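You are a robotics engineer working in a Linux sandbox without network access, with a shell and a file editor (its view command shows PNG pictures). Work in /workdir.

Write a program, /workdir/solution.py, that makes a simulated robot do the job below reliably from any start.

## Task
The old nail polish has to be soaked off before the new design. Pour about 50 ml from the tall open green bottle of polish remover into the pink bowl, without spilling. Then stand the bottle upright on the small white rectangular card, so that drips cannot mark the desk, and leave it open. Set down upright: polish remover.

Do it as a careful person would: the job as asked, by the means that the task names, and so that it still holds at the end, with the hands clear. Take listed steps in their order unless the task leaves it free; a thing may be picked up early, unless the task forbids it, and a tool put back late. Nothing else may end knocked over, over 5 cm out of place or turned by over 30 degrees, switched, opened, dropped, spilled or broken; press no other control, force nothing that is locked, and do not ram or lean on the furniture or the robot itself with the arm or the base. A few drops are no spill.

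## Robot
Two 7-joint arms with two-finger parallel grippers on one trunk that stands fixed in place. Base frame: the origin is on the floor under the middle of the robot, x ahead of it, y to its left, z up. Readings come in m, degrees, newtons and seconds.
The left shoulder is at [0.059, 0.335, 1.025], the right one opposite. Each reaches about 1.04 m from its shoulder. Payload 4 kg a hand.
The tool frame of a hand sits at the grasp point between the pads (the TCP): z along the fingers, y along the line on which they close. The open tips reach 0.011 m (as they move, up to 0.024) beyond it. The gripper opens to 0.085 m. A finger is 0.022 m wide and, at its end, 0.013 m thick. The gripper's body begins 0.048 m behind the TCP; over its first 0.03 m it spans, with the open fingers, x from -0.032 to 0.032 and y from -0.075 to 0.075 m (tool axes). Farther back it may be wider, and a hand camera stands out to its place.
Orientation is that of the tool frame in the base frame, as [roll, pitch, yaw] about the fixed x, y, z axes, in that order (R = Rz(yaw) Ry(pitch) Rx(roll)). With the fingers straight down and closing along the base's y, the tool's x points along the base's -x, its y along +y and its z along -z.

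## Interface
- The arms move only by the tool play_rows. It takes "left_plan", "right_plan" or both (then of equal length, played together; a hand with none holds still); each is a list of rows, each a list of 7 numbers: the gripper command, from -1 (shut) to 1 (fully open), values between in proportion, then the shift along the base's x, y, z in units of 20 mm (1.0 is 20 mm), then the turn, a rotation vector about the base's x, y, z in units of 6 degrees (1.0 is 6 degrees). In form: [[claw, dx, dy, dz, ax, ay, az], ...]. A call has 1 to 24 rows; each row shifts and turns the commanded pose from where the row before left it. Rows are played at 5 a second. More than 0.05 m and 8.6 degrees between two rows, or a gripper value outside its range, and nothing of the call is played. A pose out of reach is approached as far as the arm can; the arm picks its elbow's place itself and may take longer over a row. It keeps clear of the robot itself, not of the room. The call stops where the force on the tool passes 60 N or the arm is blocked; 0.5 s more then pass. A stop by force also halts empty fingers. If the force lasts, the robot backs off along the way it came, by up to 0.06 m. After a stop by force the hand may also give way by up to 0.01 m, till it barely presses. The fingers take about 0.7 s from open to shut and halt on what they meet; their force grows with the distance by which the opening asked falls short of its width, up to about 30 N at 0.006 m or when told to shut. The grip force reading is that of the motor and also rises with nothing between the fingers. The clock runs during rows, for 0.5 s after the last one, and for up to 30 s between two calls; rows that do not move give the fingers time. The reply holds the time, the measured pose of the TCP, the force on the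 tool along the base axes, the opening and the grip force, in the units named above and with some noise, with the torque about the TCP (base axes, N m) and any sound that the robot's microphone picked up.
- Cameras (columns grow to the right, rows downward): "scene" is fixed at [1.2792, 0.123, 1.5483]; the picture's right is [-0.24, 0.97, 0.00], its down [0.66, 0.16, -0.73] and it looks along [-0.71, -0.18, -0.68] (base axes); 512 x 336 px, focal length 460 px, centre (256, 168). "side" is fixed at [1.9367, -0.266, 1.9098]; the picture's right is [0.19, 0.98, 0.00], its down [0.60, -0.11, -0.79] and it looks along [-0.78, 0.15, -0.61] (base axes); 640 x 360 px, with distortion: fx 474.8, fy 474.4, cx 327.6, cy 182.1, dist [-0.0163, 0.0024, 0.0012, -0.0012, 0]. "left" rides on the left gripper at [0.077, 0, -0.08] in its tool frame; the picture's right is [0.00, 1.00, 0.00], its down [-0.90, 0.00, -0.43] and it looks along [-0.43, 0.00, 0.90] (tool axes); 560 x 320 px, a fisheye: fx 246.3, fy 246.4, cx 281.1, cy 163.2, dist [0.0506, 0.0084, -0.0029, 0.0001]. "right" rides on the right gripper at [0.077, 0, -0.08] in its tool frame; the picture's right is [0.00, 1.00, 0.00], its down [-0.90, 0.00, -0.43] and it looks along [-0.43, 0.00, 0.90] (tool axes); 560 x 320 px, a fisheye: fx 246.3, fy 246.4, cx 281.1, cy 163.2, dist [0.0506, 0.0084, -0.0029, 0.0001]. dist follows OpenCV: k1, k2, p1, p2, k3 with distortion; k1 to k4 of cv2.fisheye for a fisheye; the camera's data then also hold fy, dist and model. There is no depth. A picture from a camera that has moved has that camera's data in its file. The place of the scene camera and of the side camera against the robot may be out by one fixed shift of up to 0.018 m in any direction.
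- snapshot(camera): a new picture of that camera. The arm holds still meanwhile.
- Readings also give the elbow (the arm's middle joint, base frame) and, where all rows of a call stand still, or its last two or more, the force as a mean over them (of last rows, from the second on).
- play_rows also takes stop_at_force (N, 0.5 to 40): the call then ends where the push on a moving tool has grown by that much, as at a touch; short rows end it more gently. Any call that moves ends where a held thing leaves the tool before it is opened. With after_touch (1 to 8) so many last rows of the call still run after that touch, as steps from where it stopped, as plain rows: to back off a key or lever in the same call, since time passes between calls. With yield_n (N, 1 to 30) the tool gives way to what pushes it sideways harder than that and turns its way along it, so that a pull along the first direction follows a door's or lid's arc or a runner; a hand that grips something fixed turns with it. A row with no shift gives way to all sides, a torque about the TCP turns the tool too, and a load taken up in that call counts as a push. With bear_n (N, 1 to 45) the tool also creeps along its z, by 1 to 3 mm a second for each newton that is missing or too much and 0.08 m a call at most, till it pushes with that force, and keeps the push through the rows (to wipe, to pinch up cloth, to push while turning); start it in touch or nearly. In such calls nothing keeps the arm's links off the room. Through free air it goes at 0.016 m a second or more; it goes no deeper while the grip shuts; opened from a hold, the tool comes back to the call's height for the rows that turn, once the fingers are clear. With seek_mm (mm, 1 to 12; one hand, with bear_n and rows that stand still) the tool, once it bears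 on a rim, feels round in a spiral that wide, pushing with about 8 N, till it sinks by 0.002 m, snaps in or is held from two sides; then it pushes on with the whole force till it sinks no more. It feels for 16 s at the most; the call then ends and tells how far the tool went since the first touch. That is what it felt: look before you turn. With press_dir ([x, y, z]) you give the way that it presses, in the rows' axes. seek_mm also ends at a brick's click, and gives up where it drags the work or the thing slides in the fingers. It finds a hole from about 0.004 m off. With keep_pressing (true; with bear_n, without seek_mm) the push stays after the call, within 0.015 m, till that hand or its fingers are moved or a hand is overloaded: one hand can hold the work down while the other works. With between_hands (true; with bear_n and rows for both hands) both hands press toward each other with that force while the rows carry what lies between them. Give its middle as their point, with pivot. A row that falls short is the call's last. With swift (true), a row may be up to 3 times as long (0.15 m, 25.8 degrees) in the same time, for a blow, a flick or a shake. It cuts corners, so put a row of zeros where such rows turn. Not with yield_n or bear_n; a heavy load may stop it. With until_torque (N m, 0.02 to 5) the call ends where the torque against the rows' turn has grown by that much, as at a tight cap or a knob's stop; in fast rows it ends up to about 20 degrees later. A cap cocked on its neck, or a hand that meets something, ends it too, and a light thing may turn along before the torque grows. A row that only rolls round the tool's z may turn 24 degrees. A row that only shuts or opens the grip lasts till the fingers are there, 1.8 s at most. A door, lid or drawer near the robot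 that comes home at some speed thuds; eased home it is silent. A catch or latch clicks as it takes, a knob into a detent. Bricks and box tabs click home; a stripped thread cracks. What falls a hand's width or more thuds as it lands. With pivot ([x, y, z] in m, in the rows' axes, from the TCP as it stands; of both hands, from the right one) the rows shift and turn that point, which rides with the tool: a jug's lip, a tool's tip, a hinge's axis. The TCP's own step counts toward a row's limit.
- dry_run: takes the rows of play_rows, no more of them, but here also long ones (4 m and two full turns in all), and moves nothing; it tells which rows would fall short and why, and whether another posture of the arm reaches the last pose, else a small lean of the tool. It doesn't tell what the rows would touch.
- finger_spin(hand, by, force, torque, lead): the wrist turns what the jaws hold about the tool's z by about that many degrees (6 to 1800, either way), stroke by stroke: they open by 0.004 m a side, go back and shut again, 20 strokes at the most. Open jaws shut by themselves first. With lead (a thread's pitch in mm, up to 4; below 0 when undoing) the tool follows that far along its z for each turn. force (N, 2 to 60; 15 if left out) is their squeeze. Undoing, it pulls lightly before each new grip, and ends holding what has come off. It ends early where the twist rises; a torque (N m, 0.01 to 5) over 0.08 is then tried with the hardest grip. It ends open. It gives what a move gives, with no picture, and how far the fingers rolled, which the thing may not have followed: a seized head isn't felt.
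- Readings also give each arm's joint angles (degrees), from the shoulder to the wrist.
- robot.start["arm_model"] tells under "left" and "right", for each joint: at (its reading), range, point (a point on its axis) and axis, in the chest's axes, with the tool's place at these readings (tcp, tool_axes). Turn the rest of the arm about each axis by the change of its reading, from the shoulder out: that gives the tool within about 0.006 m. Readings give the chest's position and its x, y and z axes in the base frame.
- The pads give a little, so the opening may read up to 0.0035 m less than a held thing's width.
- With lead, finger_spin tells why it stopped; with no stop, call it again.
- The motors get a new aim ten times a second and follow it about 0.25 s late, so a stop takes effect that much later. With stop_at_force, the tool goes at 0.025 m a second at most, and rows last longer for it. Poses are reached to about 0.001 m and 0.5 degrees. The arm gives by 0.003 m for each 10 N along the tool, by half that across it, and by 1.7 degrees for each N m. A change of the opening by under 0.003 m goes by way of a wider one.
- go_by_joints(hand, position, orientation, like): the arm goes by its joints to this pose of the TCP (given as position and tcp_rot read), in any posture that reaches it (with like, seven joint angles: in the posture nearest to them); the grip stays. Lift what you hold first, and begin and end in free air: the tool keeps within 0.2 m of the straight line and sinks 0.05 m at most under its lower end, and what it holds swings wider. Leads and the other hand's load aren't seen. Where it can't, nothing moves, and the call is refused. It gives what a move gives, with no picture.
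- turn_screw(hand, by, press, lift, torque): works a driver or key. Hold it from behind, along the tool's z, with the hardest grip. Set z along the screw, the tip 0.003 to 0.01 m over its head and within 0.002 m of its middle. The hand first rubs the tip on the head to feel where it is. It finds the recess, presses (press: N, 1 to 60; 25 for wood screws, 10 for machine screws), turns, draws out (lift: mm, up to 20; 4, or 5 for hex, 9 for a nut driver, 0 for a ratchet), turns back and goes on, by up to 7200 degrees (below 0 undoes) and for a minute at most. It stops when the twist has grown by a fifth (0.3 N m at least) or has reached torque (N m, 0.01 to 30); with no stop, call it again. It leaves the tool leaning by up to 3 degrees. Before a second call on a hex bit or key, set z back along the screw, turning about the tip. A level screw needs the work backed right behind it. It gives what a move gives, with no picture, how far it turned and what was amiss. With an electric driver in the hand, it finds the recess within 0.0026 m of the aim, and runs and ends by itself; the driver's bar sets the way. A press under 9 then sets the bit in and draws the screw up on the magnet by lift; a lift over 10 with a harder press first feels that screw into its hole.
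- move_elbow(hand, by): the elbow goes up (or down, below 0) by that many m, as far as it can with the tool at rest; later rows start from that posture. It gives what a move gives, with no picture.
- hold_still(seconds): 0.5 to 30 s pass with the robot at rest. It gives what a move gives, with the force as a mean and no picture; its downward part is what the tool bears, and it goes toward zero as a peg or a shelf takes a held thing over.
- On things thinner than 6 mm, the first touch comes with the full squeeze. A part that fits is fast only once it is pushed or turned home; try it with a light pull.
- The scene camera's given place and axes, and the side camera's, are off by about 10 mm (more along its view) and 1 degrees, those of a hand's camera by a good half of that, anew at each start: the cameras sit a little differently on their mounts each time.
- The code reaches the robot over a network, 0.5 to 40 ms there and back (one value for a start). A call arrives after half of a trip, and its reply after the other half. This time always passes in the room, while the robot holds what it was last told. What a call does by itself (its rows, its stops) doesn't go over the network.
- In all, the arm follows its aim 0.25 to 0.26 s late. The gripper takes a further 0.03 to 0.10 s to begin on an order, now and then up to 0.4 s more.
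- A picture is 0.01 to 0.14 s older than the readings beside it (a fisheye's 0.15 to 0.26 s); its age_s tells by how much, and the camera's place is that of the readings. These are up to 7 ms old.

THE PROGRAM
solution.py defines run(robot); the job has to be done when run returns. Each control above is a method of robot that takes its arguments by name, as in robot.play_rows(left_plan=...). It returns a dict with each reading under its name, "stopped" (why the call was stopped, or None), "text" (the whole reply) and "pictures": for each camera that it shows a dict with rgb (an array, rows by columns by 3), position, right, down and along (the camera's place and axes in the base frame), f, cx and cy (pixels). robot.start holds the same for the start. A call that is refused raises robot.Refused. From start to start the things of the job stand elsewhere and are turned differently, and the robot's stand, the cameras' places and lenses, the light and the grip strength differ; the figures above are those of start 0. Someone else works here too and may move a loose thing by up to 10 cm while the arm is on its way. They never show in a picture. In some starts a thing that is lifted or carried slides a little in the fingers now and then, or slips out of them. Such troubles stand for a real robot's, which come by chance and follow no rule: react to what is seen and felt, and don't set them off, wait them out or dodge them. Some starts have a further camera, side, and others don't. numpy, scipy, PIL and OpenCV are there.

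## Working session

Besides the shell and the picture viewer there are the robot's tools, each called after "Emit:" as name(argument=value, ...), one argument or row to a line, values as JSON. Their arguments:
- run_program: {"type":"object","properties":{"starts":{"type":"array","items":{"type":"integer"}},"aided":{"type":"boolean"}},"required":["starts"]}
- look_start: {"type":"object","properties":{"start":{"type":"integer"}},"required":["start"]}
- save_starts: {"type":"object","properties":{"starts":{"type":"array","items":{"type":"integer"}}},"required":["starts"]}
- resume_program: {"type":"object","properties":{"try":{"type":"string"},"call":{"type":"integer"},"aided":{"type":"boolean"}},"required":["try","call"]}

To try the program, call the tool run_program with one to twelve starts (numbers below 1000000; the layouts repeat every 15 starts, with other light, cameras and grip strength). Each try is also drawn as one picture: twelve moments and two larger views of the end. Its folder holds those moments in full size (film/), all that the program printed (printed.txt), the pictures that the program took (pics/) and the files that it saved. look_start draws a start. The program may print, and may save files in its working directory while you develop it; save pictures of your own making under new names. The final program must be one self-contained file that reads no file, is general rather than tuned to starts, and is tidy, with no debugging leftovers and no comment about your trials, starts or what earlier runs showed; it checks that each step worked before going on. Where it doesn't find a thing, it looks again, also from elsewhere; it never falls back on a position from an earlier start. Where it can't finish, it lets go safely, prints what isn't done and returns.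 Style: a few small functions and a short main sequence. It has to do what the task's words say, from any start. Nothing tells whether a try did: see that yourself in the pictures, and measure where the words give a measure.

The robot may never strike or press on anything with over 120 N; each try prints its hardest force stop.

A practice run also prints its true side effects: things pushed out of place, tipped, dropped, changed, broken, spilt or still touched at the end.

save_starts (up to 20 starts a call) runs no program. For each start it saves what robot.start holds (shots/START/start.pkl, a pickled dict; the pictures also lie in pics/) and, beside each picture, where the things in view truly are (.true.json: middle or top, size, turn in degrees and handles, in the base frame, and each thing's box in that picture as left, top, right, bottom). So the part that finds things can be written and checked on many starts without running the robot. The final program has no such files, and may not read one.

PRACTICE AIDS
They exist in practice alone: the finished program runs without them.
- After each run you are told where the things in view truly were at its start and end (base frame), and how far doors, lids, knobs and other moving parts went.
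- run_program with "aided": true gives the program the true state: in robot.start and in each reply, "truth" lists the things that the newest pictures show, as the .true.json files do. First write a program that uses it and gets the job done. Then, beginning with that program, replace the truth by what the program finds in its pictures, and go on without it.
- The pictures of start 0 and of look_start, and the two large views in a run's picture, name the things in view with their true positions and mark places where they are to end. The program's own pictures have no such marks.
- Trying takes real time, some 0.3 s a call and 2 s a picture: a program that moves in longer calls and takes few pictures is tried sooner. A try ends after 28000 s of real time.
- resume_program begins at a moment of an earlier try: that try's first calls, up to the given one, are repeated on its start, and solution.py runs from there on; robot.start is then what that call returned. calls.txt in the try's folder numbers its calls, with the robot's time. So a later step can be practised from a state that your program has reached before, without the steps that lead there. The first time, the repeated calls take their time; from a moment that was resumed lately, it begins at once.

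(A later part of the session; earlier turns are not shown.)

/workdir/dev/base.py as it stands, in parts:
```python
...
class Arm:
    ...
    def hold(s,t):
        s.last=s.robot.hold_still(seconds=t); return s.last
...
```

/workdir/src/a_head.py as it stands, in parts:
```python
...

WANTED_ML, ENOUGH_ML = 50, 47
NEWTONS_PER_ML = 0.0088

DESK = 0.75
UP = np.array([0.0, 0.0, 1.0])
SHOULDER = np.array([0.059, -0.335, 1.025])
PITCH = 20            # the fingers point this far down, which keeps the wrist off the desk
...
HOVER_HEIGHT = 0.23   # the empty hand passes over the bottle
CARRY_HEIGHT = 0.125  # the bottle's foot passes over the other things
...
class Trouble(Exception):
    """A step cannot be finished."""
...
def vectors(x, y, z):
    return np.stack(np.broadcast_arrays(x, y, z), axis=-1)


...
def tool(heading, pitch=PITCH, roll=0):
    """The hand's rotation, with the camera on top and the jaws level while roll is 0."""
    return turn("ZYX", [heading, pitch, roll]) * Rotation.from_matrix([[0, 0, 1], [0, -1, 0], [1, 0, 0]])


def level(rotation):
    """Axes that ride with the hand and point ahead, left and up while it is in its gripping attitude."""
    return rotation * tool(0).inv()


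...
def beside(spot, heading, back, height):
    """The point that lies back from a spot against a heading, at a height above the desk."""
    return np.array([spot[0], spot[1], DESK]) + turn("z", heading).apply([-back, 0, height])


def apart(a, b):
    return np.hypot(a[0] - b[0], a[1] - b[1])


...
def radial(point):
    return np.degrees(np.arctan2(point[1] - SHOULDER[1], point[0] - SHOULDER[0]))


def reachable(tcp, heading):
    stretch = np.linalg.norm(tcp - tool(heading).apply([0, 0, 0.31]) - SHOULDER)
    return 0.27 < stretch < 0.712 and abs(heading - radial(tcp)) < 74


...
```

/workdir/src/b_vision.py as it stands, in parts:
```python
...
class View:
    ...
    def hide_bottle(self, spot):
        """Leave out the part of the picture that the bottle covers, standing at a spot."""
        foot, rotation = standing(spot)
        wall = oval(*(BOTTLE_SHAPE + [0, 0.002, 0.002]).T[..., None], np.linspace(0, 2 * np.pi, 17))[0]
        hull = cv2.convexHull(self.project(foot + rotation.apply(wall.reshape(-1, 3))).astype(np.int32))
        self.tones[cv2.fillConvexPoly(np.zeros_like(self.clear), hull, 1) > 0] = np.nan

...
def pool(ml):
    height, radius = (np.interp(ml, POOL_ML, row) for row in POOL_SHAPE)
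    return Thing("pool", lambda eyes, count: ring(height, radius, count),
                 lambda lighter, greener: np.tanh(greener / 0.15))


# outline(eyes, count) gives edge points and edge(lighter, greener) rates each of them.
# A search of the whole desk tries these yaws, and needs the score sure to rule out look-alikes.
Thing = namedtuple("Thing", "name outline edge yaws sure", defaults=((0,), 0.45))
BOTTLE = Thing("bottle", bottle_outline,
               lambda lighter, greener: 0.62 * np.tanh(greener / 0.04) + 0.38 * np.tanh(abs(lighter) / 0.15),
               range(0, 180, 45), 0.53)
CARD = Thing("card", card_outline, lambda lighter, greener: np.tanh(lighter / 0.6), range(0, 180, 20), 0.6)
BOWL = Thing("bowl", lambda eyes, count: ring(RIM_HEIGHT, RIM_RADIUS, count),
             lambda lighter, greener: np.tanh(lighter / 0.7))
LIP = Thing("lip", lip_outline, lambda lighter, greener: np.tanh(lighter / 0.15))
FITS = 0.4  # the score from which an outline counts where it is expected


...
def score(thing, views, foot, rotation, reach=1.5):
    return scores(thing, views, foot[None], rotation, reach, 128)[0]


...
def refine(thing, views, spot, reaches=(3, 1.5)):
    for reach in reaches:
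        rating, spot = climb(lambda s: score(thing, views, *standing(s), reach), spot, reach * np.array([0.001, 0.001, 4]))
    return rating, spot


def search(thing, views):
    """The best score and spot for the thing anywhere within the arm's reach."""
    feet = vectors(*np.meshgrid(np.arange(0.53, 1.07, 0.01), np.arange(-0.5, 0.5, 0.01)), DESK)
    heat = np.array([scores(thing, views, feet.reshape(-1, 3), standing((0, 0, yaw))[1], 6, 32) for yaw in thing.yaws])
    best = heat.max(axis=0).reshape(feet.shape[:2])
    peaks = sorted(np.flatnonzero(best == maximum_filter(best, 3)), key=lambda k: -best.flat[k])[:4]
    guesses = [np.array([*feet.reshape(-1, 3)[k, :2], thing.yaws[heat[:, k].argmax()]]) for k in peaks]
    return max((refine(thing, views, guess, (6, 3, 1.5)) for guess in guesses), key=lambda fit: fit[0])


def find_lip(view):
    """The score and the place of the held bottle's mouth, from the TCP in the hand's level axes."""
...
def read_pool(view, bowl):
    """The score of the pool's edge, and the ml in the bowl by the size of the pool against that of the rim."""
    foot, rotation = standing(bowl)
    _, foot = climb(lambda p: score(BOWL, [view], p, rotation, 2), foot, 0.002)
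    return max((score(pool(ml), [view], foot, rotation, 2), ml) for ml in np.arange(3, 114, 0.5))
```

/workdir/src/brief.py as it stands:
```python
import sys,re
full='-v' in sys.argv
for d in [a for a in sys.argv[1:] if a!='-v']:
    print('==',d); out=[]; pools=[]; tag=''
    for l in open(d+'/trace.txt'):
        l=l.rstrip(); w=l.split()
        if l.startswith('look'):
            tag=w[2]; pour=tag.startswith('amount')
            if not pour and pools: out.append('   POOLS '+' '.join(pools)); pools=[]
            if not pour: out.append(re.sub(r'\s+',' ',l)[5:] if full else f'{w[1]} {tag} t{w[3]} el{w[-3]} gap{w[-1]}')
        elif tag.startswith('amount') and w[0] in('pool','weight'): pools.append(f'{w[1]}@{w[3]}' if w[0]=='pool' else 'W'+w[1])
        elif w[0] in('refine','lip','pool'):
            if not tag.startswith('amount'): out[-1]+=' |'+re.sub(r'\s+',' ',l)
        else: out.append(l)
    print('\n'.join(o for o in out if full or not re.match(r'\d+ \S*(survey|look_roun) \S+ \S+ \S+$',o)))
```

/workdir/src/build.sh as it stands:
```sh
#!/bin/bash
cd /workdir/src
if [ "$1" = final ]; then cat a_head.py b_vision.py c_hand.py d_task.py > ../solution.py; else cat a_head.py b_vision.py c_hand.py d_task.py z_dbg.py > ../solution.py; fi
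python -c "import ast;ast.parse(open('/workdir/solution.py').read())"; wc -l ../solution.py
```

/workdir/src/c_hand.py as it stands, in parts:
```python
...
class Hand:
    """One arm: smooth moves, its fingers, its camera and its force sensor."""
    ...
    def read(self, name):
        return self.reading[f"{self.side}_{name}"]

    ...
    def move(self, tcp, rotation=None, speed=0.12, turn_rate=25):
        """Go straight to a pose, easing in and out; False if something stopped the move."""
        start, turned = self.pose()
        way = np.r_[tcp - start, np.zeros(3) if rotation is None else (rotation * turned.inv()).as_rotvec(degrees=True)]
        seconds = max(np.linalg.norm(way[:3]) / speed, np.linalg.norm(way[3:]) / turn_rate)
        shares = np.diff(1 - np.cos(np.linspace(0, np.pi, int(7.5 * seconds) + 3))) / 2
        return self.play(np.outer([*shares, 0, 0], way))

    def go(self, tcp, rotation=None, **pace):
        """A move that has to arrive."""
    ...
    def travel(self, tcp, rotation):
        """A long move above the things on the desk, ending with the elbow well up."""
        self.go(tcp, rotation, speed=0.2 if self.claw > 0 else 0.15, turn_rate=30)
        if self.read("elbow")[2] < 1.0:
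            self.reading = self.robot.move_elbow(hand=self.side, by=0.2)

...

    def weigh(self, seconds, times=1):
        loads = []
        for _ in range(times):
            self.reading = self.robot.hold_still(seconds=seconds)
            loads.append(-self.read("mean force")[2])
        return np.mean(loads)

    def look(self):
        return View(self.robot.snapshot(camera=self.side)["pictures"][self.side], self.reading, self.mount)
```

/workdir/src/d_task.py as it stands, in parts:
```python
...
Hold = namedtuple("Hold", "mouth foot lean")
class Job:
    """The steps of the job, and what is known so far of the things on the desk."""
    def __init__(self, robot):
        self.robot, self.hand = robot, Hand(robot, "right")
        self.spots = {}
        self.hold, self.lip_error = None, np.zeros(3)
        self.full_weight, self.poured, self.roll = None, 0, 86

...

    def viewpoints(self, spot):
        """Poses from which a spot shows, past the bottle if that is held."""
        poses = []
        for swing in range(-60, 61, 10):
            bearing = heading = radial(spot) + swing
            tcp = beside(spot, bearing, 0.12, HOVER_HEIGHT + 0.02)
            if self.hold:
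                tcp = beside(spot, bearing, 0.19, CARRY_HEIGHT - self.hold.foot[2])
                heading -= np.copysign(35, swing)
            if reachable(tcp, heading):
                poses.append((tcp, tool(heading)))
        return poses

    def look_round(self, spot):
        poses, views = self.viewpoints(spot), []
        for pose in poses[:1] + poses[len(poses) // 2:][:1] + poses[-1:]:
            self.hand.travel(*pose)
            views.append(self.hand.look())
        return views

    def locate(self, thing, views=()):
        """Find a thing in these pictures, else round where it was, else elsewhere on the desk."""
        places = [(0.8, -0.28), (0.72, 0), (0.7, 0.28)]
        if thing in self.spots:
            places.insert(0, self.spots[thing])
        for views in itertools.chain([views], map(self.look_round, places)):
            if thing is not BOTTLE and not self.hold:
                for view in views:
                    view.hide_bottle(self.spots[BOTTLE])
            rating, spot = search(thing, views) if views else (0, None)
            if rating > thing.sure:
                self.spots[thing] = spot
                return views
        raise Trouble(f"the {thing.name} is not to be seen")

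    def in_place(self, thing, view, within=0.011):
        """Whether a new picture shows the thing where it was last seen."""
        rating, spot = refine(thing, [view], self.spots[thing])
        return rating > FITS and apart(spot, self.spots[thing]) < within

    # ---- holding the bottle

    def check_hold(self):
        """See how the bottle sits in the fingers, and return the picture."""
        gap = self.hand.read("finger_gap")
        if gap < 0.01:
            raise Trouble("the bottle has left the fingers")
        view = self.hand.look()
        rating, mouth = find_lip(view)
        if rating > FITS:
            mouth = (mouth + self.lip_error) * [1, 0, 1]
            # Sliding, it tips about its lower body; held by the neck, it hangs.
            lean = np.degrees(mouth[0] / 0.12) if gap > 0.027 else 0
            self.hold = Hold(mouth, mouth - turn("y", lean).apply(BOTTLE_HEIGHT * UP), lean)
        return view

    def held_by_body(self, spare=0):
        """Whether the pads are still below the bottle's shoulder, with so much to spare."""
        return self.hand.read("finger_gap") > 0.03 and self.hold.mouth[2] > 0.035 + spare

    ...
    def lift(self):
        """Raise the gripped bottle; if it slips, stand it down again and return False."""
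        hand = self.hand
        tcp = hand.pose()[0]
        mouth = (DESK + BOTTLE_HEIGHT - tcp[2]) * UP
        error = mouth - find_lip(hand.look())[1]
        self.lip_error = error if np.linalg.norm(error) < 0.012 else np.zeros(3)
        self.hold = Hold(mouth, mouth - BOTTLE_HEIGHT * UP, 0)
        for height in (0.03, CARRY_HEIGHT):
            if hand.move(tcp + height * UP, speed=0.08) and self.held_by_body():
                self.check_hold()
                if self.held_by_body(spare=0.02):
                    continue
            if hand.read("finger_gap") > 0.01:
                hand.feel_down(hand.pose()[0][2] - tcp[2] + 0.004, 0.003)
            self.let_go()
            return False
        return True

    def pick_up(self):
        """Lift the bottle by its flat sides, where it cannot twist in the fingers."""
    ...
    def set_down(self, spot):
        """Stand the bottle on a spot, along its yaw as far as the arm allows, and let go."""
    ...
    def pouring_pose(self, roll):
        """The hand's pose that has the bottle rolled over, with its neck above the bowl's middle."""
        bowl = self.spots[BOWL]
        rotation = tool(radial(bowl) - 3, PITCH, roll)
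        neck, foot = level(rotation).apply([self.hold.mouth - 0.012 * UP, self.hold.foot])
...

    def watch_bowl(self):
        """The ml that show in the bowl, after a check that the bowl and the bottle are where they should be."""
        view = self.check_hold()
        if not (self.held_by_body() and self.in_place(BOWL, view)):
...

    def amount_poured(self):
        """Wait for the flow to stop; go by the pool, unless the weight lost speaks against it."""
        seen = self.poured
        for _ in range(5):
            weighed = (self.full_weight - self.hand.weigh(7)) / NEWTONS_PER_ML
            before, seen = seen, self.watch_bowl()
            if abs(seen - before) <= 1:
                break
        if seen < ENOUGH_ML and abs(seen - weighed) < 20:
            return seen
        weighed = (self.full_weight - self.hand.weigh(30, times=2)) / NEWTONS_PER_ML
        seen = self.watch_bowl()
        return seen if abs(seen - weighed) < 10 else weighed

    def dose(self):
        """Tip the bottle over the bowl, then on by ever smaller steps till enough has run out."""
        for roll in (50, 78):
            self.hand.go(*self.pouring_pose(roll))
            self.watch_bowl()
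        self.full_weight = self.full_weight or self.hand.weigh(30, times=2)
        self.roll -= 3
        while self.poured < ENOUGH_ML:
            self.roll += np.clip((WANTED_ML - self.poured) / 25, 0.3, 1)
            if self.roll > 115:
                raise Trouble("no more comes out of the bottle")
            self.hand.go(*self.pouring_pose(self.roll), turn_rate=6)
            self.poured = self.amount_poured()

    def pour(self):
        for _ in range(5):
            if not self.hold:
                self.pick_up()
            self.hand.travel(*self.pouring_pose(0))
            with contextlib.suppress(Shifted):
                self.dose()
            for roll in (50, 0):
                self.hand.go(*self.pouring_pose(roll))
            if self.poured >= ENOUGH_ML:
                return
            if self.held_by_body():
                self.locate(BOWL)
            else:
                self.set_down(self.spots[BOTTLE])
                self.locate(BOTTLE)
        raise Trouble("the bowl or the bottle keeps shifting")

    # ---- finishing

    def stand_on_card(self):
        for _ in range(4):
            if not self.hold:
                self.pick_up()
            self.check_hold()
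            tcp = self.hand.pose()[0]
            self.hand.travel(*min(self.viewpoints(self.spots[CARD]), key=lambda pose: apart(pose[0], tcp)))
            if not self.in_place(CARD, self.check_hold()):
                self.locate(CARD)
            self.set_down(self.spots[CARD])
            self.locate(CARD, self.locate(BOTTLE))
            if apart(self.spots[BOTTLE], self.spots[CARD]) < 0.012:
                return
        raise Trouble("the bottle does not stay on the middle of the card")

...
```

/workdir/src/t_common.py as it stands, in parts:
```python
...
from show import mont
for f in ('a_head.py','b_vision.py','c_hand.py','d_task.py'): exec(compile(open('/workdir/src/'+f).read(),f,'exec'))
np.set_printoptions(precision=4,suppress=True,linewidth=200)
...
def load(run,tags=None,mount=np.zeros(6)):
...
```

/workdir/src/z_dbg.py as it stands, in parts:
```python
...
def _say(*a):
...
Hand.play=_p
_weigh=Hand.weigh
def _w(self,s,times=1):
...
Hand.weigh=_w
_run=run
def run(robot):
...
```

```bash
cd /workdir/src; python - <<'E'
p='a_head.py'; s=open(p).read()
s=s.replace('WANTED_ML, ENOUGH_ML = 50, 47','WANTED_ML, ENOUGH_ML = 50, 48')
open(p,'w').write(s)

p='b_vision.py'; s=open(p).read()
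s=s.replace('''def search(thing, views):
    """The best score and spot for the thing anywhere within the arm's reach."""
    feet = vectors(*np.meshgrid(np.arange(0.53, 1.07, 0.01), np.arange(-0.5, 0.5, 0.01)), DESK)
''','''def search(thing, views, near=None):
    """The best score and spot for the thing, near a given spot or else anywhere within the arm's reach."""
    low, high = ((0.53, -0.5), (1.07, 0.5)) if near is None else (near[:2] - 0.13, near[:2] + 0.13)
    feet = vectors(*np.meshgrid(np.arange(low[0], high[0], 0.01), np.arange(low[1], high[1], 0.01)), DESK)
''')
s=s.replace('''# A search of the whole desk tries these yaws, and needs the score sure to rule out look-alikes.''','''# A search tries these yaws, and needs the score sure to rule out look-alikes.''')
s=s.replace('''    """The score of the pool's edge, and the ml in the bowl by the size of the pool against that of the rim."""''','''    """The ml in the bowl, by the size of the pool against that of the rim; 0 if no pool shows."""''')
s=s.replace('''    return max((score(pool(ml), [view], foot, rotation, 2), ml) for ml in np.arange(3, 114, 0.5))''','''    rating, ml = max((score(pool(ml), [view], foot, rotation, 2), ml) for ml in np.arange(3, 114, 0.5))
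    return ml if rating > 0.25 else 0''')
s=s.replace('''FITS = 0.4  # the score from which an outline counts where it is expected
''','')
open(p,'w').write(s)

p='c_hand.py'; s=open(p).read()
a=s.index('    def weigh('); b=s.index('    def look(')
s=s[:a]+'''    def wait(self, seconds):
        """Hold still, and return the mean weight that the hand bears meanwhile."""
        self.reading = self.robot.hold_still(seconds=seconds)
        return -self.read("mean force")[2]

'''+s[b:]
open(p,'w').write(s)

p='d_task.py'; s=open(p).read()
a=s.index('    def viewpoints('); b=s.index('    # ---- holding the bottle')
s=s[:a]+'''    def viewpoints(self, spot):
        """Poses from which a spot shows, past the bottle if that is held."""
        poses = []
        for swing in range(-60, 61, 10):
            bearing = heading = radial(spot) + swing
            tcp = beside(spot, bearing, 0.12, HOVER_HEIGHT + 0.02)
            if self.hold:
                tcp = beside(spot, bearing, 0.33, CARRY_HEIGHT - self.hold.foot[2])
                heading -= np.copysign(45, swing)
            if tcp[0] > 0.45 and reachable(tcp, heading):
                poses.append((tcp, tool(heading)))
        return poses

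    def look_round(self, spot):
        poses, views = self.viewpoints(spot), []
        for pose in poses[:1] + poses[len(poses) // 2:][:1] + poses[-1:]:
            self.hand.move(*pose, speed=0.17, turn_rate=30)
            views.append(self.hand.look())
        return views

    def sight(self, thing, views, near):
        """Search these pictures for a thing, and note its spot if it shows."""
        if thing is not BOTTLE and not self.hold:
            for view in views:
                view.hide_bottle(self.spots[BOTTLE])
        rating, spot = search(thing, views, near) if views else (0, None)
        if rating > thing.sure:
            self.spots[thing] = spot
        return rating > thing.sure

    def locate(self, thing, views=()):
        """Find a thing in these pictures, else round where it was, else elsewhere; return the pictures."""
        last = self.spots.get(thing)
        if self.sight(thing, views, last):
            return views
        for place in [last] * (last is not None) + DESK_PARTS:
            views = self.look_round(place)
            if self.sight(thing, views, last if place is last else None):
                return views
        raise Trouble(f"the {thing.name} is not to be seen")

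    def in_place(self, thing, view, within=0.011):
        """Whether a new picture shows the thing where it was last seen."""
        rating, spot = refine(thing, [view], self.spots[thing])
        return rating > 0.4 and apart(spot, self.spots[thing]) < within

'''+s[b:]
s=s.replace('if rating > FITS:','if rating > LIP.sure:')
s=s.replace('''        error = mouth - find_lip(hand.look())[1]
        self.lip_error = error if np.linalg.norm(error) < 0.012 else np.zeros(3)
''','''        rating, seen = find_lip(hand.look())
        if rating > LIP.sure and np.linalg.norm(mouth - seen) < 0.012:
            self.lip_error = mouth - seen
''')
s=s.replace('self.full_weight, self.poured, self.roll = None, 0, 86','self.full_weight, self.poured, self.roll = None, 0, 88')
a=s.index('    def amount_poured('); b=s.index('    # ---- finishing')
s=s[:a]+'''    def amount_poured(self):
        """Let the pool settle and go by it, unless the weight that the bottle has lost speaks against it."""
        for seconds in (5, 30):
            weighed = (self.full_weight - self.hand.wait(seconds)) / NEWTONS_PER_ML
            seen = self.watch_bowl()
            if abs(seen - weighed) < 22 and (seconds == 30 or self.poured - 3 < seen < ENOUGH_ML):
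                return seen
        return weighed

    def dash(self):
        """Tip the bottle on for a moment, the shorter the less is missing, and back till the flow stops."""
        self.hand.go(*self.pouring_pose(self.roll), turn_rate=12)
        self.hand.wait(float(np.clip((WANTED_ML - self.poured) / 7, 0.5, 4)))
        self.hand.go(*self.pouring_pose(self.roll - 5), turn_rate=12)

    def dose(self):
        """Tip the bottle over the bowl and pour in dashes, each a little steeper, till there is enough."""
        self.hand.go(*self.pouring_pose(50))
        self.watch_bowl()
        self.hand.go(*self.pouring_pose(80))
        self.full_weight = self.full_weight or self.hand.wait(30)
        self.poured = self.amount_poured()
        while self.poured < ENOUGH_ML:
            if self.roll > 115:
                raise Trouble("no more comes out of the bottle")
            self.dash()
            before, self.poured = self.poured, self.amount_poured()
            self.roll += 2 if self.poured == 0 else 1 if self.poured - before < 4 else 0.4

    def pour(self):
        for _ in range(5):
            if not self.hold:
                self.pick_up()
            self.hand.travel(*self.pouring_pose(0))
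            with contextlib.suppress(Shifted):
                self.dose()
            self.hand.go(*self.pouring_pose(50))
            view = self.check_hold()
            self.hand.go(*self.pouring_pose(0))
            if self.poured >= ENOUGH_ML:
                return
            if self.held_by_body():
                self.locate(BOWL, [view])
            else:
                self.set_down(self.spots[BOTTLE])
                self.locate(BOTTLE)
        raise Trouble("the bowl or the bottle keeps shifting")

'''+s[b:]
s=s.replace('''            self.check_hold()
            tcp = self.hand.pose()[0]
            self.hand.travel(*min(self.viewpoints(self.spots[CARD]), key=lambda pose: apart(pose[0], tcp)))
            if not self.in_place(CARD, self.check_hold()):
                self.locate(CARD)
''','''            tcp = self.hand.pose()[0]
            self.hand.move(*min(self.viewpoints(self.spots[CARD]), key=lambda pose: apart(pose[0], tcp)), speed=0.15)
            view = self.check_hold()
            if not self.in_place(CARD, view):
                self.locate(CARD, [view])
''')
open(p,'w').write(s)
p='a_head.py'; s=open(p).read()
s=s.replace('''DESK = 0.75
''','''DESK = 0.75
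DESK_PARTS = [(0.8, -0.28), (0.72, 0), (0.7, 0.28)]  # right, middle and left of what the arm reaches
''')
open(p,'w').write(s)
p='z_dbg.py'; s=open(p).read()
a=s.index('_weigh=Hand.weigh'); b=s.index('_run=run')
s=s[:a]+'''_wait=Hand.wait
def _w(self,s):
    w=_wait(self,s)
    if s>10: _say('   weight',round(w,3))
    return w
Hand.wait=_w
'''+s[b:]
open(p,'w').write(s)
E
sed -i "s/pour=tag.startswith('amount')/pour=tag.startswith('watch')/; s/tag.startswith('amount')/tag.startswith('watch')/g" brief.py
cat > t9.py <<'E'
from t_common import *
import json
for s in range(15):
    th={}
    for f in glob.glob(f'../shots/{s}/pics/*.true.json'):
        for t in json.load(open(f))['things']: th[t['name']]=t
    sp={k:np.array([*th[n]['centre'][:2],th[n]['yaw']]) for k,n in (('b','polish remover bottle'),('c','colour test card'),('w','soaking bowl'))}
    J=Job.__new__(Job); J.hold=None; out=[s,sp['b'][:2],sp['c'][:2],sp['w'][:2],len(J.viewpoints(sp['b'])),len(J.viewpoints(sp['c']))]; J.hold=Hold(np.array([0,0,.06]),np.array([0,0,-.105]),0)
    P=J.viewpoints(sp['c']); p=min(P,key=lambda p:apart(p[0],sp['w'])); out+=[len(P),p[0][:2].round(2),round(level(p[1]).as_euler('ZYX',degrees=True)[0]),round(radial(p[0])),len(J.viewpoints(sp['w']))]
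    print(*out)
for pl in DESK_PARTS:
    J.hold=None; a=len(J.viewpoints(pl)); J.hold=Hold(np.array([0,0,.06]),np.array([0,0,-.105]),0); print(pl,a,len(J.viewpoints(pl)))
E
python t9.py; ./build.sh
```

```text
0 [ 0.714 -0.136] [ 0.832 -0.325] [0.64 0.3 ] 13 13 7 [ 0.66 -0.04] -14 26 6
1 [ 0.714 -0.086] [ 0.784 -0.278] [0.64 0.35] 13 13 5 [ 0.6  -0.01] -11 31 6
2 [ 0.681 -0.326] [ 0.929 -0.301] [0.68 0.28] 10 11 13 [ 0.75 -0.02] -13 24 6
3 [ 0.764 -0.186] [ 0.826 -0.351] [0.69 0.25] 13 13 7 [ 0.67 -0.06] -16 24 6
4 [ 0.764 -0.136] [ 0.862 -0.321] [0.69 0.3 ] 13 13 9 [ 0.69 -0.04] -14 25 7
5 [ 0.814 -0.136] [ 0.854 -0.316] [0.74 0.3 ] 13 13 7 [ 0.68 -0.03] -14 26 8
6 [ 0.869 -0.262] [ 0.766 -0.274] [0.629 0.322] 13 13 4 [ 0.58 -0.  ] -10 33 6
7 [ 0.764 -0.136] [ 0.914 -0.314] [0.69 0.3 ] 13 11 13 [ 0.74 -0.03] -14 24 7
8 [ 0.895 -0.328] [ 0.707 -0.329] [0.682 0.284] 11 10 4 [ 0.54 -0.04] -14 31 6
9 [ 0.714 -0.086] [ 0.828 -0.269] [0.636 0.276] 13 13 7 [0.64 0.  ] -10 30 6
10 [ 0.874 -0.301] [ 0.679 -0.326] [0.668 0.244] 13 10 4 [ 0.51 -0.04] -14 33 6
11 [ 0.782 -0.348] [ 0.617 -0.362] [0.656 0.188] 13 8 1 [ 0.47 -0.07] -18 33 3
12 [ 0.827 -0.325] [ 0.682 -0.328] [0.69 0.3 ] 13 10 4 [ 0.51 -0.04] -14 33 7
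13 [ 0.764 -0.186] [ 0.85 -0.37] [0.681 0.222] 13 13 7 [ 0.7  -0.08] -18 22 5
14 [ 0.714 -0.136] [ 0.862 -0.316] [0.635 0.327] 13 13 9 [ 0.69 -0.03] -14 25 6
(0.8, -0.28) 13 7
(0.72, 0) 13 3
(0.7, 0.28) 11 7
749 ../solution.py
```

```bash
cd /workdir/src; sed -i 's/for swing in range(-60, 61, 10):/for swing in range(-70, 71, 10):/' d_task.py; python - <<'E'
p='d_task.py'; s=open(p).read()
s=s.replace('''            tcp = self.hand.pose()[0]
            self.hand.move(*min(self.viewpoints(self.spots[CARD]), key=lambda pose: apart(pose[0], tcp)), speed=0.15)
''','''            here = self.hand.pose()
            self.hand.move(*min(self.viewpoints(self.spots[CARD]), key=lambda pose: apart(pose[0], here[0]), default=here))
''')
open(p,'w').write(s)
E
python t9.py | cut -c1-120 | tail -8; ./build.sh
```

```text
10 [ 0.874 -0.301] [ 0.679 -0.326] [0.668 0.244] 13 10 6 [ 0.56 -0.02] -24 32 7
11 [ 0.782 -0.348] [ 0.617 -0.362] [0.656 0.188] 13 8 3 [ 0.52 -0.05] -28 32 4
12 [ 0.827 -0.325] [ 0.682 -0.328] [0.69 0.3 ] 13 10 6 [ 0.57 -0.02] -24 32 8
13 [ 0.764 -0.186] [ 0.85 -0.37] [0.681 0.222] 13 13 9 [ 0.75 -0.06] -28 22 6
14 [ 0.714 -0.136] [ 0.862 -0.316] [0.635 0.327] 13 13 11 [ 0.74 -0.01] -24 26 7
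(0.8, -0.28) 13 9
(0.72, 0) 13 5
(0.7, 0.28) 11 8
749 ../solution.py
```

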